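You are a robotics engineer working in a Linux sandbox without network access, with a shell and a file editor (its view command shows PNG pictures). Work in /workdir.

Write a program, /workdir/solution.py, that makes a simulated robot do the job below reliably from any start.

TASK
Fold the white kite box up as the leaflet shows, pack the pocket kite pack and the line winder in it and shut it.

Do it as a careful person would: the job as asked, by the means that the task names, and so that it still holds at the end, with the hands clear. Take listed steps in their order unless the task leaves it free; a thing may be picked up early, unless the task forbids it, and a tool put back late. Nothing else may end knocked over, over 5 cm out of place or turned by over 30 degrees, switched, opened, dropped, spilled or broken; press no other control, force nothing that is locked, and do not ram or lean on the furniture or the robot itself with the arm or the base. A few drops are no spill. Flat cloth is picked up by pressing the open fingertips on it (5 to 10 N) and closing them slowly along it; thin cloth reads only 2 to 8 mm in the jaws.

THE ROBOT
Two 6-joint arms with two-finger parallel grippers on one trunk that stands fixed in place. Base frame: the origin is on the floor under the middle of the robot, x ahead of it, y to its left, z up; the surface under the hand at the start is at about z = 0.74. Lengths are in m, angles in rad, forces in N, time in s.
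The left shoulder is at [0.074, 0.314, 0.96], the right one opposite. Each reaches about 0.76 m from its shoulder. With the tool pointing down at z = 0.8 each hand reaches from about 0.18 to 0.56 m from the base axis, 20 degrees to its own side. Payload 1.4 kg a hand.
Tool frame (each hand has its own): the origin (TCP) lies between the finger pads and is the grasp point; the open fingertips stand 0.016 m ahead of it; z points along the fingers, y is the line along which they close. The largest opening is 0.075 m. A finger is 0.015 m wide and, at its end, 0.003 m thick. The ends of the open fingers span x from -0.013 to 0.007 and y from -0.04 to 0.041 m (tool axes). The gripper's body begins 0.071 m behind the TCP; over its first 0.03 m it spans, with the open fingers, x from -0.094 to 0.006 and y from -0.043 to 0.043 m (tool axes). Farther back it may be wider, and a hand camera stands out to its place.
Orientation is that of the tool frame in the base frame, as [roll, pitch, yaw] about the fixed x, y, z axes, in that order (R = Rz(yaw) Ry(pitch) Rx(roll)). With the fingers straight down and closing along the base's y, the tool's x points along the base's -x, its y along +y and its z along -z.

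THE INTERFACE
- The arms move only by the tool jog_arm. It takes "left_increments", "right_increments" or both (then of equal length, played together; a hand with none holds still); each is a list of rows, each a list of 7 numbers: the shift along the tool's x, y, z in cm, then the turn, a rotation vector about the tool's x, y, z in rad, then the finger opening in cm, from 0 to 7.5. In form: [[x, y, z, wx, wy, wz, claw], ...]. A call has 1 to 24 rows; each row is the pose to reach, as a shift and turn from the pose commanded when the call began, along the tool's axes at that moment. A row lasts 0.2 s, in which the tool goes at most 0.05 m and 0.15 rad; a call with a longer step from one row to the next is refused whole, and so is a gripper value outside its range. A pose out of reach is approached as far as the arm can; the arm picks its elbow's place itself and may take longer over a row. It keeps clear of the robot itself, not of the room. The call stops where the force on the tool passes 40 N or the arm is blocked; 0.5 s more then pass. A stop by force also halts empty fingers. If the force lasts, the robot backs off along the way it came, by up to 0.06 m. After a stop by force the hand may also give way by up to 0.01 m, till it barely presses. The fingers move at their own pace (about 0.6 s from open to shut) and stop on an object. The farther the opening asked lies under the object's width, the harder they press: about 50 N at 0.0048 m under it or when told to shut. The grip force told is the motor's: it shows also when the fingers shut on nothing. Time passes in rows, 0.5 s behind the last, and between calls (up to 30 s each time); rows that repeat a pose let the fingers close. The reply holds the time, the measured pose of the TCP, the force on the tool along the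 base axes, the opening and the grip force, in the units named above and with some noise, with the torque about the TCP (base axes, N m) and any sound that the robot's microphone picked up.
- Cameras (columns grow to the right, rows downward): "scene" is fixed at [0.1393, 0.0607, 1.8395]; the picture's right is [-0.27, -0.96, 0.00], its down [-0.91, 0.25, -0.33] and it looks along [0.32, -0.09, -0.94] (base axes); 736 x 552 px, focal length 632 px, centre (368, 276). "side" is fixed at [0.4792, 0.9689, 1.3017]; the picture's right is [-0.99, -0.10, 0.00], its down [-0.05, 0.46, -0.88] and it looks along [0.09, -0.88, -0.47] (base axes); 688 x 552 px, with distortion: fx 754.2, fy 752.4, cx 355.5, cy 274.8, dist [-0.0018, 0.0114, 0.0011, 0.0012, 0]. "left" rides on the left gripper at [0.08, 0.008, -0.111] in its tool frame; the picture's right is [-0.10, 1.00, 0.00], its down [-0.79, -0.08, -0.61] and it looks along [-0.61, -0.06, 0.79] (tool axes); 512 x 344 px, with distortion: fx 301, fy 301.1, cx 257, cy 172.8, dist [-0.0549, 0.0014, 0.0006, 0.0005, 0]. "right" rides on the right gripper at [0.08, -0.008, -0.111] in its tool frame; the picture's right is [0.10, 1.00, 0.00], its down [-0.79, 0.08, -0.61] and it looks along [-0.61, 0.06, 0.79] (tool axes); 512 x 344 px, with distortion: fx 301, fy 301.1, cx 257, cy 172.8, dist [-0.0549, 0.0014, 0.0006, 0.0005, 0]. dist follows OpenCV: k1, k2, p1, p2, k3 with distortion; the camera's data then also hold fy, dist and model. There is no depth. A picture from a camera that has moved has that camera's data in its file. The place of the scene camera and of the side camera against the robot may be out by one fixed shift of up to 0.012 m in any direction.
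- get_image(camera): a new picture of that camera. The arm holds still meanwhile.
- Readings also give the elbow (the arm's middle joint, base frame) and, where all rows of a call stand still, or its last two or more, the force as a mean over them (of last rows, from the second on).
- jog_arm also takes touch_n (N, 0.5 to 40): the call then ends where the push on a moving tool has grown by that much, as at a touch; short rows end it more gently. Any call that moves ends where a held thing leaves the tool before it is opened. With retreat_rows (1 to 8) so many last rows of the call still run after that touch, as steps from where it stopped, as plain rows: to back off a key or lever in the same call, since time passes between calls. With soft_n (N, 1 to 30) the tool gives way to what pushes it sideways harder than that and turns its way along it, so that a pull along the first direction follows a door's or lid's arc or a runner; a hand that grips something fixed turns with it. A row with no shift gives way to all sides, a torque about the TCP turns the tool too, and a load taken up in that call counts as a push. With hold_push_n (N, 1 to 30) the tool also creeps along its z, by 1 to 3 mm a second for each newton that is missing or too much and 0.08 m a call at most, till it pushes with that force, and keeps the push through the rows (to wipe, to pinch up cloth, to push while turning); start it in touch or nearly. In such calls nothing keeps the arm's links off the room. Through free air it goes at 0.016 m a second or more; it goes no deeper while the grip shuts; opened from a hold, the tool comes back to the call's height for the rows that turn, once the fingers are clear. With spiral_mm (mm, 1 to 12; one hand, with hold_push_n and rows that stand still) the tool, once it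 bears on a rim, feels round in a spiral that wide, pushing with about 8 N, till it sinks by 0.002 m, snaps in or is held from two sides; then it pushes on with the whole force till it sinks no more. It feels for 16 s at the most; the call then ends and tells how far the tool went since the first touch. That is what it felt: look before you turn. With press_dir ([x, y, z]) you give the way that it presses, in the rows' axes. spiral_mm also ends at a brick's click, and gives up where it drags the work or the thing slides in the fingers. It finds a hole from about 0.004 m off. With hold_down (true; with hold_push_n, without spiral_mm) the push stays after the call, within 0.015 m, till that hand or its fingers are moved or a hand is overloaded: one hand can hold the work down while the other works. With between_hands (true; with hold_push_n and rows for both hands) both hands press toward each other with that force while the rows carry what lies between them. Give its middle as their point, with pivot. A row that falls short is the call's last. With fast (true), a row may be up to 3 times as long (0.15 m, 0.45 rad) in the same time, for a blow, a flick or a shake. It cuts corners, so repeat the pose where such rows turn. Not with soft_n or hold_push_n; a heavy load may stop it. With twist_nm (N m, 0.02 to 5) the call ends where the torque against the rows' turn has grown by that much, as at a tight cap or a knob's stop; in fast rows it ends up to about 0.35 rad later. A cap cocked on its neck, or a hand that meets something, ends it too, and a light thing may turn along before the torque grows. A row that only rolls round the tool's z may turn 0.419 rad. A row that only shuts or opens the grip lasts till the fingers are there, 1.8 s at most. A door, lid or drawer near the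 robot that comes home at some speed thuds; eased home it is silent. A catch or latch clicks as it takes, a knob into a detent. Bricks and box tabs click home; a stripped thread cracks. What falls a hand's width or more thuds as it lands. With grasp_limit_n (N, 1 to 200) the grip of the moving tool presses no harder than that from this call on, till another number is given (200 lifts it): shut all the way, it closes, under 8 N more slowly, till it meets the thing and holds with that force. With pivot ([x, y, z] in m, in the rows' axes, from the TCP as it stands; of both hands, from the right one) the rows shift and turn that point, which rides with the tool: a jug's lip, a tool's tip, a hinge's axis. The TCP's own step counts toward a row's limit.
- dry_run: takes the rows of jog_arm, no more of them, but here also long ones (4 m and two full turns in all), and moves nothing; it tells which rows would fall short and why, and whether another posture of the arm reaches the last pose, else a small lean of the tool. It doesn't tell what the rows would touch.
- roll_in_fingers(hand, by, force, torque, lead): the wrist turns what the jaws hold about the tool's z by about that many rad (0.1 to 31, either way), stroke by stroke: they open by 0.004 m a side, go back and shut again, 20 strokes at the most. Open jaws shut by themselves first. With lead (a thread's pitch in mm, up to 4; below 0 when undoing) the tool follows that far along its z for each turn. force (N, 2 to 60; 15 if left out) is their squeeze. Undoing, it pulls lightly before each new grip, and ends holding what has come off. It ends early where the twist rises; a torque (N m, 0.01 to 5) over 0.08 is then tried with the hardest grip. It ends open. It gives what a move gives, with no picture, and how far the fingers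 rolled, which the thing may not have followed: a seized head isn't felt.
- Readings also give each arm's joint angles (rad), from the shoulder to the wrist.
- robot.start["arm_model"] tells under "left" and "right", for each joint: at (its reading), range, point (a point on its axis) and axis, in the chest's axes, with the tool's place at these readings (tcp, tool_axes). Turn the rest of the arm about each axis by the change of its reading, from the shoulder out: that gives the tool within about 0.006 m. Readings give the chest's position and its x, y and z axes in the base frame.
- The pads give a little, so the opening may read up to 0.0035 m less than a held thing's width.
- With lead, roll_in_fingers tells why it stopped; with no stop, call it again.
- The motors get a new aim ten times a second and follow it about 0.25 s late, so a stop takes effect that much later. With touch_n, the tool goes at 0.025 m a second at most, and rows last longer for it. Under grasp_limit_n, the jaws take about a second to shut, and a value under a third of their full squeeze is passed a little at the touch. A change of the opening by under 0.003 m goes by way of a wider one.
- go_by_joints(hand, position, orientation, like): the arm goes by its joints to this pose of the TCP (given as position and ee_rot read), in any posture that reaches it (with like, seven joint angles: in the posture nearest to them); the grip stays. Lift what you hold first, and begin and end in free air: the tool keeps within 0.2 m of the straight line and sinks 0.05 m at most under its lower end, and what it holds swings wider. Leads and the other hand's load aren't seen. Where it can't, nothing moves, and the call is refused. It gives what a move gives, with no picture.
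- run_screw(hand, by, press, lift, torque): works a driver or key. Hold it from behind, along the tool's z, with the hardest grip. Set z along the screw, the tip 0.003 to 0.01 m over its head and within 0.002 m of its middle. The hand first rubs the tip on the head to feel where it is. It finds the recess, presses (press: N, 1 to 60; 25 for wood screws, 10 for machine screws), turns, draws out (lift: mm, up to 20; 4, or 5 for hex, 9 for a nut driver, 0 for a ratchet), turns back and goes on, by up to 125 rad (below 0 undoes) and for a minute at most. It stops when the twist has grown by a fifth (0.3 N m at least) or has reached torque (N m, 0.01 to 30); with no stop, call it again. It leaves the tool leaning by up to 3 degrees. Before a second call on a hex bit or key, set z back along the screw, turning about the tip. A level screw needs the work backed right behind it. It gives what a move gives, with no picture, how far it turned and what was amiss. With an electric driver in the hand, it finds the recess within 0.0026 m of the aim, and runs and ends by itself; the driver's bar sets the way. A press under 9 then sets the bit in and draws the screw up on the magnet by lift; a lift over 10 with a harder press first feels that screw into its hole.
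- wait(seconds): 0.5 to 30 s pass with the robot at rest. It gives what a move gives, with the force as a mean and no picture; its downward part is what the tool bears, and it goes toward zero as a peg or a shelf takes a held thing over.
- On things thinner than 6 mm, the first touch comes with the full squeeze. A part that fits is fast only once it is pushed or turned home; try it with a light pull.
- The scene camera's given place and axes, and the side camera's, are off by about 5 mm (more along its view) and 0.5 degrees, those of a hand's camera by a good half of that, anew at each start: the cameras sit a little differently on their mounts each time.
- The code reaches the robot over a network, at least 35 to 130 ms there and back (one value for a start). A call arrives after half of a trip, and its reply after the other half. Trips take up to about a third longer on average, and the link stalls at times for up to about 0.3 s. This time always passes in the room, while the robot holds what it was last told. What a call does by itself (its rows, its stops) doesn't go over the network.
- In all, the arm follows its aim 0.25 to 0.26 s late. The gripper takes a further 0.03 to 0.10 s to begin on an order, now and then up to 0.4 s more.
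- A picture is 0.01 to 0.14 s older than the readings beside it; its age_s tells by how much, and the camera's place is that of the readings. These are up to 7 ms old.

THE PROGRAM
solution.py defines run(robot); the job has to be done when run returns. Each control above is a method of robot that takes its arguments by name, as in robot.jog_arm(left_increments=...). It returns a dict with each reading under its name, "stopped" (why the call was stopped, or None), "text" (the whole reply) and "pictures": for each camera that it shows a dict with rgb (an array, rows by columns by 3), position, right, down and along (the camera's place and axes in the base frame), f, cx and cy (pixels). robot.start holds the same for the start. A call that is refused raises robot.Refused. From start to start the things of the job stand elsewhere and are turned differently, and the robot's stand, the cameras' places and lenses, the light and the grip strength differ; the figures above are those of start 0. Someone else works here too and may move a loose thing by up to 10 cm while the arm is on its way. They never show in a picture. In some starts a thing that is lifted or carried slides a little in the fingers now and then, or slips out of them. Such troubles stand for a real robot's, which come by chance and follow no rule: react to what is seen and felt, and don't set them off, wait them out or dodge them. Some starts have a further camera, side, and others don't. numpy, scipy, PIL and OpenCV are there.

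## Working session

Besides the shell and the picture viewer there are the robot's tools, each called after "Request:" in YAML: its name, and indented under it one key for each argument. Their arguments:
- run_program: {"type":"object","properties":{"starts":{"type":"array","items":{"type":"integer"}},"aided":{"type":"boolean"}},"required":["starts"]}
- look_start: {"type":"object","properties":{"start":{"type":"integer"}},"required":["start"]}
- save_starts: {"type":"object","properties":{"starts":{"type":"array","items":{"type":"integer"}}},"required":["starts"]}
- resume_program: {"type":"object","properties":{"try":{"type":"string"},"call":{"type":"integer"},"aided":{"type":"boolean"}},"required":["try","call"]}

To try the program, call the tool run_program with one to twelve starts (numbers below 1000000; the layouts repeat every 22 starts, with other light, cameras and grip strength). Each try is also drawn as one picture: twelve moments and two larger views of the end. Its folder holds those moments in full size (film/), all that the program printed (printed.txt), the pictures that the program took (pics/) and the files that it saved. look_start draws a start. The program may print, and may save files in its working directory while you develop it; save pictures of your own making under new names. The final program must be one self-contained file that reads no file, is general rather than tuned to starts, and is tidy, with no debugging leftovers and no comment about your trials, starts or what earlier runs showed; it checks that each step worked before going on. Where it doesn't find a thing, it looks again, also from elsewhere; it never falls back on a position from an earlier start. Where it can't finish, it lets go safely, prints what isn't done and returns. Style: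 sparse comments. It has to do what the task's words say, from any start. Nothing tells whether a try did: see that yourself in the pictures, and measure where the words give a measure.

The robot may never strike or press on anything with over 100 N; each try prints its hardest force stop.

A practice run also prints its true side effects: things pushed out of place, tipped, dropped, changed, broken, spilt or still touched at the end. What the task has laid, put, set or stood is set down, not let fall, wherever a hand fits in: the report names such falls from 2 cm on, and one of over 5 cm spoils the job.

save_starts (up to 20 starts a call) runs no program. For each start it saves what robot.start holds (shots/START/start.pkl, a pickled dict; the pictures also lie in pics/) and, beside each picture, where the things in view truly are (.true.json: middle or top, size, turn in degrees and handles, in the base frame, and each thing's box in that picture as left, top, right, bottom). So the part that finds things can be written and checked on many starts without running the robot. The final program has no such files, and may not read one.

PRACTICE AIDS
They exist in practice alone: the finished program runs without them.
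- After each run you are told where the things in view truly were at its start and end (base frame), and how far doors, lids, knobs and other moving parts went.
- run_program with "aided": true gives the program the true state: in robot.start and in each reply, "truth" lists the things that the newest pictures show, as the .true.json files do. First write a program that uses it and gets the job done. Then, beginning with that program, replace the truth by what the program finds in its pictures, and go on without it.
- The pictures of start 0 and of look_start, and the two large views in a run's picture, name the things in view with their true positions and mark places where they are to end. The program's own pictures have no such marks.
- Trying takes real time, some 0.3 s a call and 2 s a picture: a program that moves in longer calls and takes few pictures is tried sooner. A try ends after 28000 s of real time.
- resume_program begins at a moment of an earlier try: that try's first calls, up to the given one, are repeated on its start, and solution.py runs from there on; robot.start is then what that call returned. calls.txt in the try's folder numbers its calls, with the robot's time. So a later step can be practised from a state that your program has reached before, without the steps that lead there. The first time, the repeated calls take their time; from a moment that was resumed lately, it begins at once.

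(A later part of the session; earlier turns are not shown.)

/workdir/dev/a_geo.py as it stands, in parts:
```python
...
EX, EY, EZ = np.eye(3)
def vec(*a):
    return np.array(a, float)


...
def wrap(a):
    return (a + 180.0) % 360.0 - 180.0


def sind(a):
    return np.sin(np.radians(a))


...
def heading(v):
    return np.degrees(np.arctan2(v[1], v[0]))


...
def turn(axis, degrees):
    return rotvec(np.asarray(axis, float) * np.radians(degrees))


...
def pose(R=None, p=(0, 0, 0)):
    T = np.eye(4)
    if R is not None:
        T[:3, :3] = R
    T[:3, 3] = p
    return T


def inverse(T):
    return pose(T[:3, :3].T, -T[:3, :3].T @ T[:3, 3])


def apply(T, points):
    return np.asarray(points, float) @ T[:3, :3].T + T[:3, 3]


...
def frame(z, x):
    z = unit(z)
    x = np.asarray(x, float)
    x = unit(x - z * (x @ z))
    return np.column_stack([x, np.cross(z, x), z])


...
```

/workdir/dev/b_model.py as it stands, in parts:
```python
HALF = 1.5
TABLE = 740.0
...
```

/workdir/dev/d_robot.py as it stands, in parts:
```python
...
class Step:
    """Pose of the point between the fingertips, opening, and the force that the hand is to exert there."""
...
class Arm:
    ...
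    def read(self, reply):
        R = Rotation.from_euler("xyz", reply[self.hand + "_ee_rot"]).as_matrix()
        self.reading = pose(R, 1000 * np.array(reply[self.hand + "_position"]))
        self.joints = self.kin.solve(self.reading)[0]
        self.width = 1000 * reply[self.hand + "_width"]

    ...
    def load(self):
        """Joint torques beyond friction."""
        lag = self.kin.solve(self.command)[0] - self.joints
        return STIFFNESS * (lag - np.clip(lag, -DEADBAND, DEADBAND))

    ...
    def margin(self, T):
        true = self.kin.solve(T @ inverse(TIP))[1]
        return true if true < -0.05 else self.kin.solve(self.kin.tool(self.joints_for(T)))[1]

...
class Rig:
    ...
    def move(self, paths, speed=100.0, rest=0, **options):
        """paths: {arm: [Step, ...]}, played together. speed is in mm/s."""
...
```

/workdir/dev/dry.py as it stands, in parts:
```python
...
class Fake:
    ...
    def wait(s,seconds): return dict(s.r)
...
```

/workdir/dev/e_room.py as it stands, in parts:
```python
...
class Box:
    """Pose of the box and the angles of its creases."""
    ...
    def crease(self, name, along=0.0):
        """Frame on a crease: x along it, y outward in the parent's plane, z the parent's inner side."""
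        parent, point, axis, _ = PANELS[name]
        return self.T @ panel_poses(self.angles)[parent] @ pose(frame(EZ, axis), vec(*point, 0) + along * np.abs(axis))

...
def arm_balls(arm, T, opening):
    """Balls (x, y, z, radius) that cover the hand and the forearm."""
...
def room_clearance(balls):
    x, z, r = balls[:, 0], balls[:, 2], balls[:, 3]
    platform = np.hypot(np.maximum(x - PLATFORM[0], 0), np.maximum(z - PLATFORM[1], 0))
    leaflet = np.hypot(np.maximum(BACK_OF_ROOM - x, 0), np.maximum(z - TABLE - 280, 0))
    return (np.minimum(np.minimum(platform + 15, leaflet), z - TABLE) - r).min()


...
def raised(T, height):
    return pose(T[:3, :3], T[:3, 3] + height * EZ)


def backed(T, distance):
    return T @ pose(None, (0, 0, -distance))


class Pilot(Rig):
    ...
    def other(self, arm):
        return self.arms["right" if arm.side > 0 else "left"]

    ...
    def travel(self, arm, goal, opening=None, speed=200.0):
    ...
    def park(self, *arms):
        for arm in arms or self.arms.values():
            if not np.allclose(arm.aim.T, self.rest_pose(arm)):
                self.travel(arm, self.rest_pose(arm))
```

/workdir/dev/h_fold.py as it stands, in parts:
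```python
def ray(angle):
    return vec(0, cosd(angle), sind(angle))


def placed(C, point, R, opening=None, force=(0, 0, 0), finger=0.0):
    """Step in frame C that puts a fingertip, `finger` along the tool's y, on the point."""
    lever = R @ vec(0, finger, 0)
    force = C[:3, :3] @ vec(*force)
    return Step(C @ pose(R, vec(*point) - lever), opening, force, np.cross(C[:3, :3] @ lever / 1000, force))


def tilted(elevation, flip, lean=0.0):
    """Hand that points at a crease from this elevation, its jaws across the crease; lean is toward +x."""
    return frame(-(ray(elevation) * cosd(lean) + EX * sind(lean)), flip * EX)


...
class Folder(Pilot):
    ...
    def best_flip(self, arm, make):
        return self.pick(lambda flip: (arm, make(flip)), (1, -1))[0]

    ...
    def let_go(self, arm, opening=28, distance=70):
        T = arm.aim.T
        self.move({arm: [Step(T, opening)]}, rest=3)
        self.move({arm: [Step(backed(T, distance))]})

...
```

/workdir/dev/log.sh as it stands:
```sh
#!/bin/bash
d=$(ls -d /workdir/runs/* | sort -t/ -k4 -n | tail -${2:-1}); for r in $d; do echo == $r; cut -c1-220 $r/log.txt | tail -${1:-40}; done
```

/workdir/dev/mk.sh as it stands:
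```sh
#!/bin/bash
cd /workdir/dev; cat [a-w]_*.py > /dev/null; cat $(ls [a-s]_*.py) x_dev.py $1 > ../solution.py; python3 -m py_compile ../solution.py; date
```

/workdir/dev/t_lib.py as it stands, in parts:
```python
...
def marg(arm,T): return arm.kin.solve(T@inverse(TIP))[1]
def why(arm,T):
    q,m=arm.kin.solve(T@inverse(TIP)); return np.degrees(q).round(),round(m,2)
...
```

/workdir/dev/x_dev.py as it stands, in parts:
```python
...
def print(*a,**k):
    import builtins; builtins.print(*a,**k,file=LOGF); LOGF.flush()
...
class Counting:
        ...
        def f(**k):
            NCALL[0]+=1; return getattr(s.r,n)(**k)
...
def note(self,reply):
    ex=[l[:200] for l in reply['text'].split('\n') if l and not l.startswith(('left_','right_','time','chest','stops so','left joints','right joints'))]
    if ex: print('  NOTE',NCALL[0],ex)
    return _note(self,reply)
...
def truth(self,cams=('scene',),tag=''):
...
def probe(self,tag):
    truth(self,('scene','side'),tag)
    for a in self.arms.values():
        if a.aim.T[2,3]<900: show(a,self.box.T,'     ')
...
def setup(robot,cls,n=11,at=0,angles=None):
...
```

Request:
resume_program:
  try: "045_start11"
  call: 310
  aided: true

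```text
start 11: the program ran to its end; ended at 618 s after 73 calls; force stops 0; side effects: none; picture: runs/046_start11/film.png
truly, at the start (base frame, m): white kite box middle [0.427, 0.127, 0.741], turned -88.0 degrees; pocket kite pack middle [0.482, 0.465, 0.749], turned -140.0 degrees; white kite box inside top [0.431, 0.127, 0.743], turned -88.0 degrees; line winder middle [0.51, -0.203, 0.748], turned 90.0 degrees; white kite box left inner wall middle [0.419, 0.315, 0.741], turned to 0.0 degrees (shut 90.0, open 0.0); white kite box left wall top middle [0.421, 0.282, 0.741], turned to 0.0 degrees (shut 90.0, open 0.0); white kite box left front ear middle [0.338, 0.238, 0.741], turned to -0.0 degrees (shut 90.0, open 0.0); white kite box left outer wall middle [0.422, 0.25, 0.741], turned to -0.0 degrees (shut 90.0, open 0.0); white kite box right inner wall middle [0.435, -0.061, 0.741], turned to 0.0 degrees (shut 90.0, open 0.0)
truly, at the end (base frame, m): white kite box middle [0.403, 0.011, 0.741], turned -89.0 degrees; pocket kite pack middle [0.482, 0.465, 0.749], turned -140.0 degrees; white kite box inside top [0.407, 0.011, 0.743], turned -89.0 degrees; line winder middle [0.506, -0.227, 0.748], turned 104.0 degrees; white kite box left lid wing middle [0.464, 0.116, 0.856], turned to 0.1 degrees (shut 90.0, open 0.0); white kite box left wall top middle [0.401, 0.101, 0.801], turned to 83.4 degrees (shut 90.0, open 0.0); white kite box right lid wing middle [0.469, -0.091, 0.856], turned to -0.2 degrees (shut 90.0, open 0.0); white kite box right wall top middle [0.405, -0.079, 0.801], turned to 82.3 degrees (shut 90.0, open 0.0); white kite box left front ear middle [0.368, 0.1, 0.771], turned to 89.5 degrees (shut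 90.0, open 0.0); white kite box left outer wall middle [0.401, 0.104, 0.771], turned to 89.5 degrees (shut 90.0, open 0.0); white kite box left inner wall middle [0.401, 0.097, 0.772], turned to 95.8 degrees (shut 90.0, open 0.0); white kite box right front ear middle [0.372, -0.08, 0.771], turned to 89.5 degrees (shut 90.0, open 0.0); white kite box right outer wall middle [0.406, -0.083, 0.771], turned to 89.5 degrees (shut 90.0, open 0.0); white kite box left back ear middle [0.434, 0.102, 0.771], turned to 89.5 degrees (shut 90.0, open 0.0); white kite box right inner wall middle [0.405, -0.075, 0.772], turned to 96.9 degrees (shut 90.0, open 0.0); white kite box right back ear middle [0.439, -0.078, 0.771], turned to 89.5 degrees (shut 90.0, open 0.0)
truly, parts that move: white kite box left inner wall turns from 90 (shut) to 0 (open) degrees: 0 at the start, -0.9 to 110 on the way, 95.8 at the end; white kite box left wall top turns from 90 (shut) to 0 (open) degrees: 0 at the start, 0 to 98.8 on the way, 83.4 at the end; white kite box left front ear turns from 90 (shut) to 0 (open) degrees: -0 at the start, -0 to 90.7 on the way, 89.5 at the end; white kite box left outer wall turns from 90 (shut) to 0 (open) degrees: -0 at the start, -0.2 to 90.4 on the way, 89.5 at the end; white kite box right inner wall turns from 90 (shut) to 0 (open) degrees: 0 at the start, 0 to 109.5 on the way, 96.9 at the end; white kite box right outer wall turns from 90 (shut) to 0 (open) degrees: 89.1 at the start, 89.1 to 90.4 on the way, 89.5 at the end; white kite box right front ear turns from 90 (shut) to 0 (open) degrees: 89.4 at the start, 89.4 to 90.5 on the way, 89.5 at the end; white kite box left back ear turns from 90 (shut) to 0 (open) degrees: 89.1 at the start, 86.2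 to 90.1 on the way, 89.5 at the end
```

```bash
cd /workdir && dev/log.sh 70 | cut -c1-170
```

```text
== /workdir/runs/046_start11
314  [404, 6] -88 front=86 back=88 fe+=90 be+=90 o+=90 t+=82 i+=97 fe-=87 be-=88
321 one [404, 6] -88 be-=86
True
335 scooped [403, 11] -89 i-=12
      l tip [-184.2  -18.5   88.5] aim [-184.5  -17.4   89.4] F [-0.2  0.6  0.1] w 72.4
340  [403, 11] -89 
    340 l w 0.0 tips [-5, 149, 22] [-5, 149, 22] err [1, -1, 0] F [0, 1, 0]
342  [403, 11] -89 t-=2 i-=15
    342 l w 0.0 tips [-5, 113, 1] [-5, 113, 1] err [1, 2, -1] F [-2, 0, 3]
344  [403, 11] -89 o-=21 t-=12 i-=28
    344 l w 0.0 tips [-4, 82, 55] [-4, 82, 55] err [2, 1, 0] F [-1, -1, 1]
346  [403, 11] -89 o-=41 t-=10 i-=26
    346 l w 64.3 tips [-5, 105, 29] [-5, 62, 77] err [1, 2, -2] F [0, 0, 0]
348  [403, 11] -89 fe-=90 be-=90 o-=90 t-=51 i-=29
    348 l w 64.6 tips [-8, 34, 30] [-8, -17, 69] err [-2, 1, 1] F [2, -3, -5]
350  [403, 11] -89 t-=99 i-=26
    350 l w 60.8 tips [-4, 32, 20] [-4, -17, 55] err [2, 1, 2] F [0, 1, -4]
352  [403, 11] -89 i-=29
    352 l w 52.0 tips [-4, 16, 18] [-4, -27, 47] err [2, 0, 3] F [2, -1, -4]
354  [403, 11] -89 i-=39
    354 l w 33.7 tips [-3, 0, 27] [-3, -32, 37] err [3, -4, 5] F [1, 0, -1]
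356  [403, 11] -89 i-=53
    356 l w 28.0 tips [-2, -1, 25] [-2, -28, 30] err [4, -3, 5] F [1, -1, -3]
358  [403, 11] -89 o-=89 i-=51
    358 l w 31.1 tips [-1, 0, 27] [-2, -31, 28] err [5, -12, 6] F [1, 0, -2]
360  [403, 11] -89 o-=90 t-=80 i-=87
    360 l w 16.9 tips [-2, -2, 27] [-2, -19, 27] err [4, -7, 5] F [1, 0, -1]
362  [403, 11] -89 t-=75 i-=94
    362 l w 15.4 tips [-1, -3, 27] [-1, -18, 28] err [5, -7, 19] F [4, -2, -12]
364  [403, 11] -89 o-=89 t-=80 i-=88
    364 l w 18.5 tips [-1, -1, 24] [-1, -19, 25] err [5, -7, 3] F [0, 0, 1]
366  [403, 11] -89 t-=70 i-=110
    366 l w 8.6 tips [-1, -2, 26] [-1, -11, 26] err [5, -3, 4] F [0, 0, 0]
368  [403, 11] -89 t-=80 i-=100
    368 l w 10.6 tips [-7, -1, 8] [-7, -11, 8] err [-1, -2, -1] F [0, 0, 0]
  NOTE 369 ['heard: click, click']
370  [403, 11] -89 i-=99
    370 l w 13.6 tips [-6, 1, 23] [-6, -13, 23] err [0, -3, 1] F [0, 0, 0]
372  [403, 11] -89 
    372 l w 8.8 tips [-6, -1, 23] [-6, -10, 23] err [0, -2, 1] F [0, 0, 0]
374  [403, 11] -89 t-=83 i-=96
    374 l w 12.0 tips [-10, 1, 8] [-10, -11, 8] err [-4, -2, -1] F [0, 0, 0]
376  [403, 11] -89 
    376 l w 26.0 tips [-8, 8, 8] [-8, -18, 8] err [-2, -2, -1] F [0, 0, 0]
378  [403, 11] -89 
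    378 l w 26.0 tips [-7, 9, 87] [-7, -17, 87] err [-1, -1, -2] F [-1, 0, 1]
True
383 end [403, 11] -89 
```

```bash
cd /workdir
python3 - <<'EOF'
import json,cv2,numpy as np,glob
out=[]
for s in (0,3,5,9,12,16):
    t=json.load(open(f'/workdir/shots/{s}/pics/000_scene.true.json')); im=cv2.imread(f'/workdir/shots/{s}/pics/000_scene.png')
    t=t if isinstance(t,list) else t.get('things',t)
    col=[]
    for n in ('pocket kite pack','line winder'):
        x=[x for x in t if x['name']==n]
        if not x: col.append(np.zeros((240,240,3),np.uint8)); continue
        x=x[0]
        if s==0: print(x)
        l,tp,r,b=x['box']; cx,cy=(l+r)//2,(tp+b)//2
        col.append(cv2.resize(cv2.getRectSubPix(im,(90,90),(cx,cy)),(240,240),interpolation=cv2.INTER_CUBIC))
    out.append(np.vstack(col))
a=np.hstack(out)
im=cv2.imread(sorted(glob.glob('/workdir/runs/046_start11/pics/*side.png'))[-1])[150:450,100:580]
im2=cv2.imread('/workdir/runs/046_start11/pics/'+sorted([f.split('/')[-1] for f in glob.glob('/workdir/runs/046_start11/pics/*scene.png')])[-1])[220:420,280:600]
b=np.hstack([cv2.resize(im,(720,450)),cv2.resize(im2,(720,450))])
cv2.imwrite('/workdir/v/a.png',np.vstack([a,b]))
EOF
```

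```text
{'name': 'pocket kite pack', 'centre': [0.525, 0.366, 0.749], 'size': [0.13, 0.046, 0.019], 'yaw': 16.0, 'tilt': 0, 'foot_top_z': [0.74, 0.759], 'box': [122, 293, 176, 365]}
{'name': 'line winder', 'centre': [0.544, -0.248, 0.748], 'size': [0.116, 0.044, 0.017], 'yaw': 11.0, 'tilt': 0, 'foot_top_z': [0.74, 0.757], 'box': [446, 202, 496, 264]}Traceback (most recent call last):
  File "<stdin>", line 12, in <module>
KeyError: 'box'
```

```bash
cd /workdir && python3 - <<'EOF'
import json,cv2,numpy as np,glob
out=[]
for s in (0,3,5,9,12,16):
    t=json.load(open(f'/workdir/shots/{s}/pics/000_scene.true.json')); im=cv2.imread(f'/workdir/shots/{s}/pics/000_scene.png')
    t=t if isinstance(t,list) else t.get('things',t)
    col=[]
    for n in ('pocket kite pack','line winder'):
        x=[x for x in t if x['name']==n and 'box' in x]
        if not x: col.append(np.zeros((240,240,3),np.uint8)); continue
        x=x[0]
        l,tp,r,b=x['box']; cx,cy=(l+r)//2,(tp+b)//2
        col.append(cv2.resize(cv2.getRectSubPix(im,(90,90),(cx,cy)),(240,240),interpolation=cv2.INTER_CUBIC))
    out.append(np.vstack(col))
a=np.hstack(out)
im=cv2.imread(sorted(glob.glob('/workdir/runs/046_start11/pics/*side.png'))[-1])[150:450,100:580]
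im2=cv2.imread(sorted(glob.glob('/workdir/runs/046_start11/pics/*scene.png'))[-1])[220:420,280:600]
b=np.hstack([cv2.resize(im,(720,450)),cv2.resize(im2,(720,450))])
cv2.imwrite('/workdir/v/a.png',np.vstack([a,b]))
EOF
```

```text
(no output)
```

View /workdir/v/a.png

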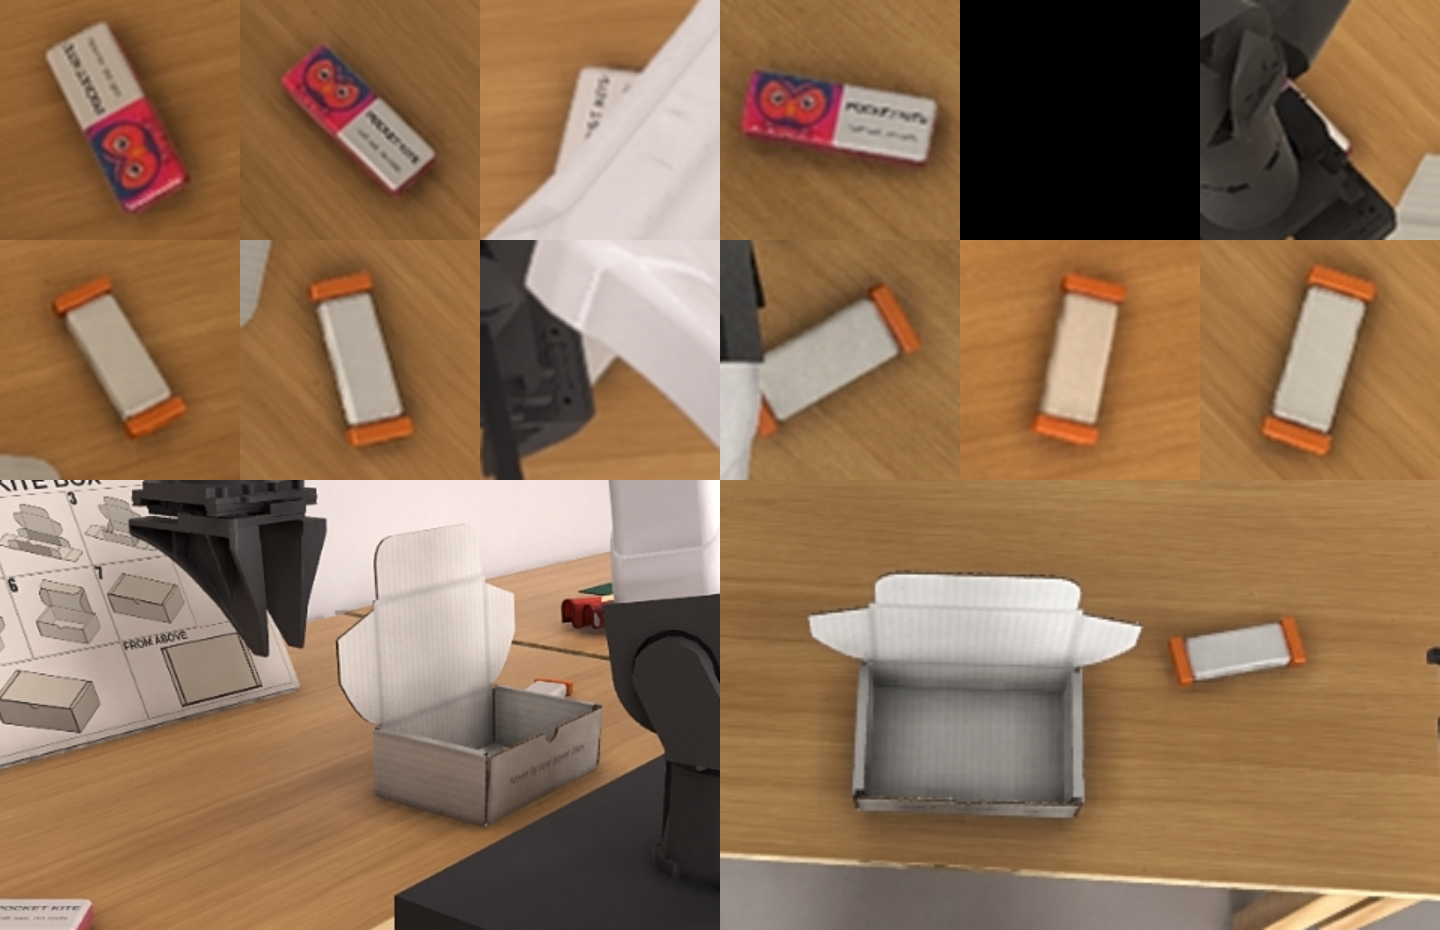

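```bash
cd /workdir && cat dev/t_lib.py && cat > /tmp/t1.py <<'EOF'
exec(open('/workdir/dev/t_lib.py').read())
B=Box(pose(turn(EZ,-90),(410,0,740)),{'front':86,'back':88})
def m(arm,T):
    b=arm_balls(arm,T,0)[12:]
    return f"{arm.margin(T):5.2f}/{room_clearance(b):3.0f}"
print('deep pinch, R, by elevation, flip')
for el in (0,10,20,30,40):
    C=B.crease(('wing',1),175)
    print(el,[m(R,placed(C,(0,-20,0),tilted(0,f,-el)).T) for f in (1,-1)])
print('tuck pinch R: lean rows, phi cols')
for f in (1,-1):
  for lean in (40,60,75,90):
    C=B.crease('tuck',55)
    print(f,lean,[m(R,placed(C,30*ray(a),tilted(a,f,lean)).T) for a in (0,30,60,75,90,110,130)])
EOF
python3 /tmp/t1.py
```

```text
import pickle,sys,glob
for f in sorted(glob.glob('/workdir/dev/[a-s]_*.py')): exec(open(f).read())
np.set_printoptions(precision=2,suppress=True,linewidth=170)
st=pickle.load(open('/workdir/shots/11/start.pkl','rb'))
class Fake: start=st
ARM={h:Arm(st,h) for h in HANDS}
L,R=ARM['left'],ARM['right']
def marg(arm,T): return arm.kin.solve(T@inverse(TIP))[1]
def why(arm,T):
    q,m=arm.kin.solve(T@inverse(TIP)); return np.degrees(q).round(),round(m,2)
def box(x,y,yaw,**k): return Box(pose(turn(EZ,yaw),(x,y,740)),k)
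def skin(width=0):
    """points on the gripper, fingertip frame"""
    pts=[]
    prof=[(0,-7,8,3),(-35,-30,9,7.5),(-72,-58,9,24),(-91,-94,9,24)]
    for z in np.arange(0,-92,-7.):
        x0,x1,t=[np.interp(-z,[-p[0] for p in prof],[p[i] for p in prof]) for i in (1,2,3)]
        for x in np.linspace(x0,x1,4):
            for s in (1,-1): pts+=[(x,s*(width/2+t),z),(x,s*width/2,z)]
    pts+=[(x,y,z) for x in np.linspace(-94,7,6) for y in np.linspace(-45,45,5) for z in (-86,-115)]
    pts+=[(-44+34*cosd(a),34*sind(a),z) for a in range(0,360,45) for z in (-140,-170,-200,-230)]
    pts+=[(88+x,y,-132+z) for x in (-22,22) for y in (-25,25) for z in (-22,22)]+[(x,0,-140) for x in (10,35,60)]
    return np.array(pts)
def gap(b,T,pts):
    P=apply(T,pts); return min(b.distance(P).min(),P[:,2].min()-740)
deep pinch, R, by elevation, flip
0 [' 0.10/ -0', '-1.05/ 22']
10 [' 0.19/ 24', '-0.15/ 41']
20 [' 0.35/ 50', ' 0.13/ 62']
30 [' 0.52/ 78', ' 0.21/ 84']
40 [' 0.70/105', ' 0.23/107']
tuck pinch R: lean rows, phi cols
1 40 [' 0.45/151', ' 0.94/204', ' 0.59/107', ' 0.37/ 49', '-0.18/ 29', '-0.72/ 39', '-0.95/-29']
1 60 [' 0.53/151', ' 0.68/155', ' 0.56/109', ' 0.27/ 70', '-0.17/ 59', '-0.61/ 64', '-0.84/ -0']
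1 75 [' 0.28/117', ' 0.38/119', ' 0.46/123', ' 0.23/100', '-0.09/ 89', '-0.43/ 79', '-0.64/ 29']
1 90 [' 0.12/ 80', ' 0.13/ 87', ' 0.14/107', ' 0.08/115', ' 0.00/113', '-0.06/ 91', '-0.17/ 63']
-1 40 [' 0.20/151', ' 0.21/187', ' 0.31/122', ' 0.34/ 85', '-0.13/ 74', '-0.62/ 66', '-0.90/  3']
-1 60 [' 0.18/152', ' 0.22/151', ' 0.33/135', ' 0.36/124', ' 0.01/117', '-0.37/ 85', '-0.67/ 32']
-1 75 ['-0.02/132', ' 0.11/123', ' 0.28/118', ' 0.37/119', ' 0.14/121', '-0.14/ 92', '-0.40/ 46']
-1 90 ['-1.05/102', '-0.59/ 96', '-0.07/102', ' 0.11/110', ' 0.11/120', ' 0.11/101', ' 0.11/ 65']
```

```bash
cd /workdir && cat > dev/i_pack.py <<'EOF'


PACK, WINDER = "pocket kite pack", "line winder"
SIZES = {PACK: vec(130, 46, 19), WINDER: vec(116, 44, 17)}


class Packer(Folder):
    """Packs the things, folds the lid's flaps and shuts the box."""

    def grip(self, arm, T, opening=35, distance=70, force=45):
        self.travel(arm, backed(T, distance), opening)
        self.move({arm: [Step(T, opening)]}, 70)
        self.move({arm: [Step(T, 0)]}, rest=5, grasp_limit_n=force)

    def take(self, arm, name):
        """Picks a thing up across its width; returns its pose in the hand."""
        T, height = self.things.pop(name), SIZES[name][2]

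        def hand(flip):
            return pose(frame(-EZ, flip * T[:3, 0]), (*T[:2, 3], TABLE + height - 12))

        grasp = hand(self.best_flip(arm, lambda flip: [Step(hand(flip))]))
        self.travel(arm, raised(grasp, 60), 72)
        self.move({arm: [Step(raised(grasp, 15)), Step(grasp)]}, 50)
        self.move({arm: [Step(grasp, 0)]}, rest=6, grasp_limit_n=30)
        self.move({arm: [Step(raised(grasp, 20)), Step(raised(grasp, 120))]})
        return grasp

    def put(self, arm, name, v, lean):
        length, width, height = SIZES[name]
        R = tilted(90 + lean, -arm.side)
        rise = height - 12 + 3 + width / 2 * abs(sind(lean))
        spot = placed(self.box.T, (0, v, rise), R).T
        over = backed(spot, 110)
        self.travel(arm, raised(over, 15))
        self.move({arm: [Step(over), Step(backed(spot, 15))]}, 70)
        self.move({arm: [Step(spot), Step(spot, None, -2 * EZ)]}, 25)
        self.probe("down")
        self.move({arm: [Step(spot, arm.width + 8)]}, rest=4)
        self.move({arm: [Step(backed(spot, 30)), Step(over)]}, 70)

    def hold_lid(self, arm):
        side = -arm.side
        self.grip(arm, placed(self.box.crease(("wing", side), 172), (0, -20, 0), tilted(0, side, -30 * side)).T, distance=95)

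    def hold_tuck(self, arm):
        side, angle = -arm.side, self.box.angle("tuck")
        self.grip(arm, placed(self.box.crease("tuck", 52 * side), 24 * ray(angle), tilted(angle, -side, 62 * side)).T)

    def push_flap(self, arm, name, along, end, swing, lean, flip):
        """Pushes a flap of the lid round with the shut fingers."""
        C, first = self.box.crease(name, along), self.box.angle(name)

        def step(angle, radius=36.0, gap=0.0, push=0.0):
            R, ahead = tilted(np.interp(angle, (0, 0.4 * end, end), swing), flip, lean), ray(angle + 90)
            gap += HALF + np.abs(ahead @ R) @ vec(7.5, 3, 0)
            return placed(C, radius * ray(angle) - gap * ahead, R, 0, push * ahead)

        self.travel(arm, backed(step(first, 40, 12).T, 55), 0)
        self.move({arm: [step(first, 38, 10)] + [step(a, push=1 + a / 120) for a in np.linspace(first + 10, end, 10)]}, 60)
        self.probe("flap")
        self.note(self.robot.wait(seconds=4))
        free = 0.68 * (end - 17) - 14
        self.move({arm: [step(a) for a in np.linspace(end, free, 6)] + [Step(backed(step(free - 5).T, 55))]}, 80)

    def fold_tuck(self, arm, end=128.0):
        side = -arm.side
        self.push_flap(arm, "tuck", 20 * side, end, (-22, 0, 40), 30 * side, side)

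    def fold_wing(self, arm, end=151.0):
        side = -arm.side
        self.push_flap(arm, ("wing", side), 162, end, (-25, 5, 45), -25 * side, side)

    def shut(self, arm):
        """One hand lowers the lid while the other keeps the tuck flap behind the front wall."""
        mate, side, C = self.other(arm), -arm.side, self.box.crease("lid")

        def lid(angle, gap=0.0, push=1.0):
            R, ahead = tilted(np.interp(angle, (0, 50, 90), (-25, 0, 10)), side, 30 * side), ray(angle + 90)
            gap += HALF + np.abs(ahead @ R) @ vec(7.5, 3, 0)
            return placed(C, 42 * side * EX + 92 * ray(angle) - gap * ahead, R, 0, push * ahead)

        def tuck(angle, fold, radius, gap=0.0, push=1.0):
            R, ahead = tilted(55, side, -35 * side), ray(angle + fold + 90)
            gap += HALF + np.abs(ahead @ R) @ vec(7.5, 3, 0)
            return placed(C, -30 * side * EX + 109.6 * ray(angle) + radius * ray(angle + fold) - gap * ahead, R, 0, push * ahead)

        first, fold = self.box.angle("lid"), self.box.angle("tuck")
        self.travel(arm, backed(lid(first, 14).T, 60), 0)
        self.move({arm: [lid(first, 12, 0)] + [lid(a) for a in np.linspace(first + 5, 52, 7)]}, 45, rest=2)
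        self.probe("lid")
        self.box.angles["lid"] = 52
        self.travel(mate, backed(tuck(52, fold, 36, 14).T, 50), 0)
        self.move({mate: [tuck(52, fold, 36, 12, 0)] + [tuck(52, f, 36) for f in np.linspace(fold, 112, 4)]}, 40, rest=2)
        self.probe("tuck")
        path = ((57, 112, 36), (62, 111, 35), (66, 109, 32), (70, 106, 28))
        self.move({arm: [lid(a) for a, _, _ in path], mate: [tuck(*row) for row in path]}, 25, rest=2)
        self.probe("in")
        self.move({mate: [Step(backed(mate.aim.T, 70))]})
        self.move({arm: [lid(80, push=2), lid(90, push=3), lid(91, push=8)]}, 25)
        self.probe("pressed")
        self.note(self.robot.wait(seconds=6))
        self.move({arm: [lid(90, push=0), Step(raised(lid(90).T, 70))]}, 40)
EOF
cat > dev/e1.py <<'EOF'
ERECT={'front':86,'back':88,**{(k,s):90 for k in ('front ear','back ear','outer','top','inner') for s in (1,-1)}}
def items(job):
    print({n:(apply(inverse(job.box.T),T[:3,3]).round().tolist(),round(wrap(heading(T[:3,0])-heading(job.box.T[:3,0])))) for n,T in job.things.items()})
def run(robot):
    job,L,R=setup(robot,Packer,at=383,angles=ERECT)
    if not job.things: job.things={PACK:pose(turn(EZ,-140),(482,465,749)),WINDER:pose(turn(EZ,104),(506,-227,748))}
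    job.take(L,PACK); print(L.width); job.put(L,PACK,28,16); job.park(L); job.things.pop(PACK,0); truth(job); items(job)
    job.take(R,WINDER); print(R.width); job.put(R,WINDER,-24,-6); job.park(R); job.things.pop(WINDER,0); truth(job); items(job)
    job.things={}
    job.hold_lid(L); job.fold_tuck(R); job.probe('tuck'); job.box.angles.setdefault('tuck',75); job.fold_wing(R); job.probe('wing'); job.let_go(L,35,95); truth(job,('scene','side'))
    job.hold_tuck(R); job.fold_wing(L); job.let_go(R,30); job.park(); job.probe('flaps')
EOF
dev/mk.sh e1.py; python3 dev/dry.py 403 11 -89 | grep -i -E "reach|Trouble|cpu"
```

```text
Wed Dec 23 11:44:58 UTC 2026
 cpu 1.5Traceback (most recent call last):
  File "/workdir/dev/dry.py", line 25, in <module>
    try: runpy.run_path('/workdir/solution.py')['run'](Fake())
         ~~~~~~~~~~~~~~~~~~~~~~~~~~~~~~~~~~~~~~~~~~~~~^^^^^^^^
  File "/workdir/solution.py", line 1087, in run
    job.take(R,WINDER); print(R.width); job.put(R,WINDER,-24,-6); job.park(R); job.things.pop(WINDER,0); truth(job); items(job)
                                        ~~~~~~~^^^^^^^^^^^^^^^^^
  File "/workdir/solution.py", line 935, in put
    self.travel(arm, raised(over, 15))
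    ~~~~~~~~~~~^^^^^^^^^^^^^^^^^^^^^^^
  File "/workdir/solution.py", line 599, in travel
    raise Trouble(f"a pose is out of the {arm.hand} hand's reach")
<run_path>.Trouble: a pose is out of the right hand's reach
```

```bash
cd /workdir && cat > /tmp/t1.py <<'EOF'
exec(open('/workdir/dev/t_lib.py').read())
B=Box(pose(turn(EZ,-89),(403,11,740)),{'front':86,'back':88})
for lean in (16,0,-6):
  for d in (0,60,110,125):
    print(lean,d,why(R,backed(placed(B.T,(0,-24,10),tilted(90+lean,1)).T,d)),why(L,backed(placed(B.T,(0,-24,10),tilted(90+lean,-1)).T,d)))
print(np.degrees(R.kin.range).round().T)
EOF
python3 /tmp/t1.py
```

```text
16 0 (array([ 53.,  49.,  88.,  33., 103., -39.]), np.float64(0.95)) (array([ 51.,  46.,  93.,  31., 103., -39.]), np.float64(0.99))
16 60 (array([ 55.,  41.,  88.,  42., 103., -38.]), np.float64(0.81)) (array([ 53.,  38.,  93.,  40., 103., -37.]), np.float64(0.84))
16 110 (array([ 56.,  35.,  85.,  50., 103., -36.]), np.float64(0.66)) (array([ 54.,  32.,  90.,  48., 103., -36.]), np.float64(0.69))
16 125 (array([ 56.,  34.,  84.,  53., 103., -36.]), np.float64(0.61)) (array([ 55.,  31.,  89.,  51., 103., -35.]), np.float64(0.64))
0 0 (array([ 48.,  58.,  68.,  54.,  90., -43.]), np.float64(0.6)) (array([ 46.,  54.,  75.,  51.,  90., -43.]), np.float64(0.65))
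0 60 (array([ 48.,  53.,  64.,  64.,  90., -43.]), np.float64(0.42)) (array([ 46.,  49.,  70.,  61.,  90., -43.]), np.float64(0.48))
0 110 (array([ 48.,  51.,  56.,  74.,  90., -43.]), np.float64(0.25)) (array([ 46.,  46.,  63.,  70.,  90., -43.]), np.float64(0.31))
0 125 (array([ 48.,  51.,  52.,  77.,  90., -43.]), np.float64(0.19)) (array([ 46.,  46.,  60.,  73.,  90., -43.]), np.float64(0.26))
-6 0 (array([ 46.,  63.,  59.,  63.,  86., -45.]), np.float64(0.44)) (array([ 45.,  59.,  66.,  59.,  86., -45.]), np.float64(0.51))
-6 60 (array([ 46.,  60.,  50.,  74.,  86., -45.]), np.float64(0.24)) (array([ 44.,  55.,  59.,  70.,  86., -45.]), np.float64(0.32))
-6 110 (array([ 46.,  62.,  36.,  87.,  86., -46.]), np.float64(0.02)) (array([ 44.,  55.,  48.,  81.,  86., -46.]), np.float64(0.12))
-6 125 (array([ 45.,  64.,  27.,  93.,  86., -46.]), np.float64(-0.08)) (array([ 43.,  56.,  43.,  85.,  86., -46.]), np.float64(0.05))
[[-148.  -88.    2.  -88.    2. -118.]
 [ 173.  118.  175.   88.  178.  118.]]
```

```bash
cd /workdir && python3 - <<'EOF'
s=open('dev/i_pack.py').read()
a=s.index('    def put('); b=s.index('    def hold_lid')
s=s[:a]+'''    def put(self, arm, name, v, lean):
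        _, width, height = SIZES[name]

        def hand(v, rise, lean):
            rise += height - 9 + width / 2 * abs(sind(lean))
            return placed(self.box.T, (0, v, rise), tilted(90 + lean, -arm.side)).T

        way = [hand(v / 4, 85, max(lean, 8)), hand(v / 2, 42, (lean + max(lean, 4)) / 2), hand(v, 20, lean)]
        spot = hand(v, 0, lean)
        self.travel(arm, way[0])
        self.move({arm: [Step(T) for T in way[1:]]}, 60)
        self.move({arm: [Step(spot), Step(spot, None, -2 * EZ)]}, 25)
        self.probe("down")
        self.move({arm: [Step(spot, arm.width + 9)]}, rest=4)
        self.move({arm: [Step(T) for T in way[::-1]]}, 70)

'''+s[b:]
open('dev/i_pack.py','w').write(s)
EOF
dev/mk.sh e1.py; python3 dev/dry.py 403 11 -89 2>&1| grep -i -E "reach|Trouble|cpu|line"
```

```text
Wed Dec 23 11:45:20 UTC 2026
{'line winder': ([240.0, 99.0, 8.0], -167)}
 cpu 2.3
  File "/workdir/dev/dry.py", line 25, in <module>
  File "/workdir/solution.py", line 1092, in run
  File "/workdir/solution.py", line 971, in fold_tuck
  File "/workdir/solution.py", line 962, in push_flap
  File "/workdir/solution.py", line 599, in travel
    raise Trouble(f"a pose is out of the {arm.hand} hand's reach")
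<run_path>.Trouble: a pose is out of the right hand's reach
```

```bash
cd /workdir && cat > /tmp/t1.py <<'EOF'
exec(open('/workdir/dev/t_lib.py').read())
B=Box(pose(turn(EZ,-90),(400,0,740)),{'front':86,'back':88})
C=B.crease('tuck',45)
for f in (1,-1):
  for lean in (30,45,60,70):
    print(f,lean,[round(marg(R,backed(placed(C,(0,38,-14),tilted(e,f,lean)).T,d)),2) for e in (-45,-30,-15,0) for d in (0,50)],
      [round(marg(R,placed(C,36*ray(a),tilted(e,f,lean)).T),2) for a,e in ((45,0),(90,20),(130,30),(130,50))])
C=B.crease('lid',45)
print('lid')
for f in (1,-1):
  for lean in (30,45,60,70):
    print(f,lean,[round(marg(R,backed(placed(C,(0,92,-16),tilted(e,f,lean)).T,d)),2) for e in (-45,-30,-15,0) for d in (0,50)],
      [round(marg(R,placed(C,92*ray(a),tilted(e,f,lean)).T),2) for a,e in ((30,-10),(52,0),(90,10))])
EOF
python3 /tmp/t1.py | sed 's/np.float64//g; s/[()]//g'
```

```text
1 30 [-1.24, -1.54, -0.89, -1.14, -0.49, -0.69, 0.21, -0.06] [0.41, 1.03, 1.01, 0.69]
1 45 [-0.93, -1.17, -0.59, -0.8, -0.07, -0.39, 0.49, 0.28] [0.66, 0.97, 0.87, 0.59]
1 60 [-0.57, -0.76, -0.26, -0.45, 0.38, 0.06, 0.54, 0.51] [0.55, 0.67, 0.72, 0.56]
1 70 [-0.3, -0.62, 0.26, -0.22, 0.32, 0.29, 0.37, 0.33] [0.39, 0.48, 0.52, 0.58]
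-1 30 [-0.74, -1.04, -0.52, -0.71, -0.07, -0.42, 0.16, 0.2] [0.12, 0.11, 0.13, 0.2]
-1 45 [-0.66, -0.76, -0.21, -0.56, 0.19, -0.02, 0.18, 0.29] [0.15, 0.15, 0.18, 0.25]
-1 60 [-0.21, -0.61, 0.16, -0.14, 0.14, 0.24, 0.14, 0.33] [0.11, 0.14, 0.17, 0.26]
-1 70 [0.05, -0.26, 0.01, 0.08, 0.0, 0.3, 0.03, 0.32] [-0.01, 0.06, 0.11, 0.22]
lid
1 30 [-1.12, -1.4, -0.73, -0.96, -0.32, -0.48, 0.45, 0.27] [0.43, 0.82, 0.96]
1 45 [-0.82, -1.04, -0.45, -0.64, 0.23, -0.06, 0.7, 0.51] [0.68, 0.83, 0.79]
1 60 [-0.47, -0.66, 0.1, -0.35, 0.47, 0.29, 0.54, 0.51] [0.51, 0.57, 0.65]
1 70 [0.0, -0.51, 0.26, 0.02, 0.32, 0.3, 0.37, 0.33] [0.35, 0.41, 0.47]
-1 30 [-0.65, -0.92, -0.42, -0.56, 0.16, -0.1, 0.16, 0.22] [0.12, 0.07, 0.04]
-1 45 [-0.56, -0.66, -0.01, -0.4, 0.19, 0.19, 0.18, 0.29] [0.13, 0.1, 0.08]
-1 60 [-0.06, -0.41, 0.16, 0.03, 0.14, 0.34, 0.14, 0.33] [0.08, 0.05, 0.05]
-1 70 [0.05, -0.12, 0.01, 0.23, 0.0, 0.3, 0.03, 0.32] [-0.07, -0.07, -0.06]
```

```bash
cd /workdir && python3 - <<'EOF'
s=open('dev/i_pack.py').read()
s=s.replace('"tuck", 20 * side, end, (-22, 0, 40), 30 * side, side','"tuck", 46 * side, end, (-14, 10, 50), 60 * side, side')
s=s.replace("tilted(np.interp(angle, (0, 50, 90), (-25, 0, 10)), side, 30 * side), ray(angle + 90)","tilted(np.interp(angle, (0, 50), (-14, 0)), side, np.interp(angle, (10, 70), (60, 35)) * side), ray(angle + 90)")
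s=s.replace("42 * side * EX + 92","50 * side * EX + 92")
open('dev/i_pack.py','w').write(s)
EOF
dev/mk.sh e1.py; python3 dev/dry.py 403 11 -89 2>&1| grep -i -E "reach|Trouble|cpu|line"
```

```text
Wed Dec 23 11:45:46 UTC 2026
{'line winder': ([240.0, 99.0, 8.0], -167)}
 cpu 2.5
  File "/workdir/dev/dry.py", line 25, in <module>
  File "/workdir/solution.py", line 1092, in run
  File "/workdir/solution.py", line 975, in fold_wing
  File "/workdir/solution.py", line 962, in push_flap
  File "/workdir/solution.py", line 599, in travel
    raise Trouble(f"a pose is out of the {arm.hand} hand's reach")
<run_path>.Trouble: a pose is out of the right hand's reach
```

```bash
cd /workdir && cat > /tmp/t1.py <<'EOF'
exec(open('/workdir/dev/t_lib.py').read())
for x in (400,430):
  B=Box(pose(turn(EZ,-90),(x,0,740)),{'front':86,'back':88})
  C=B.crease(('wing',1),162)
  for f in (1,-1):
   for lean in (-20,-30,-40,-50):
    print(x,f,lean,[round(marg(R,backed(placed(C,(0,40,-16),tilted(e,f,lean)).T,d)),2) for e in (-25,-15,-5) for d in (0,45)],
      [round(marg(R,placed(C,36*ray(a),tilted(e,f,lean)).T),2) for a,e in ((45,5),(90,25),(150,45),(150,70))])
EOF
python3 /tmp/t1.py | sed 's/np.float64//g; s/[()]//g'
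```

```text
400 1 -20 [-0.68, -0.78, -0.07, -0.38, 0.31, 0.12] [0.36, 0.6, 0.56, 0.56]
400 1 -30 [-0.27, -0.6, 0.17, -0.1, 0.49, 0.34] [0.53, 0.73, 0.7, 0.71]
400 1 -40 [-0.03, -0.35, 0.29, 0.06, 0.6, 0.39] [0.71, 0.88, 0.88, 0.88]
400 1 -50 [0.11, -0.13, 0.35, 0.15, 0.57, 0.39] [0.88, 1.06, 1.09, 1.09]
400 -1 -20 [-0.58, -0.67, -0.06, -0.39, 0.33, 0.2] [0.18, -0.63, -0.97, -0.92]
400 -1 -30 [-0.42, -0.53, 0.16, -0.09, 0.5, 0.35] [0.24, -0.48, -0.92, -0.87]
400 -1 -40 [-0.09, -0.42, 0.28, 0.06, 0.58, 0.42] [0.24, -0.39, -0.88, -0.83]
400 -1 -50 [0.07, -0.22, 0.35, 0.16, 0.52, 0.43] [0.22, -0.35, -0.85, -0.81]
430 1 -20 [-0.68, -0.78, -0.31, -0.6, 0.31, 0.06] [0.35, 0.7, 0.68, 0.67]
430 1 -30 [-0.48, -0.59, -0.0, -0.42, 0.49, 0.23] [0.53, 0.81, 0.82, 0.81]
430 1 -40 [-0.35, -0.46, 0.14, -0.14, 0.49, 0.28] [0.7, 0.94, 1.0, 0.99]
430 1 -50 [-0.1, -0.36, 0.21, -0.02, 0.46, 0.28] [0.84, 1.07, 1.22, 1.21]
430 -1 -20 [-0.64, -0.82, -0.38, -0.52, 0.33, 0.07] [0.18, -0.62, -0.96, -0.95]
430 -1 -30 [-0.5, -0.68, -0.04, -0.38, 0.49, 0.24] [0.25, -0.46, -0.9, -0.91]
430 -1 -40 [-0.39, -0.56, 0.12, -0.18, 0.51, 0.31] [0.25, -0.37, -0.85, -0.88]
430 -1 -50 [-0.3, -0.45, 0.2, -0.03, 0.5, 0.32] [0.24, -0.32, -0.82, -0.86]
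```

```bash
cd /workdir && python3 - <<'EOF'
s=open('dev/i_pack.py').read()
s=s.replace('162, end, (-25, 5, 45), -25 * side, side','160, end, (-7, 15, 50), -30 * side, side')
s=s.replace("def step(angle, radius=36.0, gap=0.0, push=0.0):\n            R, ahead = tilted(np.interp(angle, (0, 0.4","def step(angle, radius=33.0, gap=0.0, push=0.0):\n            R, ahead = tilted(np.interp(angle, (0, 0.4")
s=s.replace("backed(step(first, 40, 12).T, 55), 0)","backed(step(first, 33, 12).T, 45), 0)").replace("[step(first, 38, 10)]","[step(first, 33, 10)]")
open('dev/i_pack.py','w').write(s)
EOF
dev/mk.sh e1.py; python3 dev/dry.py 403 11 -89 2>&1| grep -i -E "reach|Trouble|cpu|line"
```

```text
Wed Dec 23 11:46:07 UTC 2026
{'line winder': ([240.0, 99.0, 8.0], -167)}
 cpu 3.1
```

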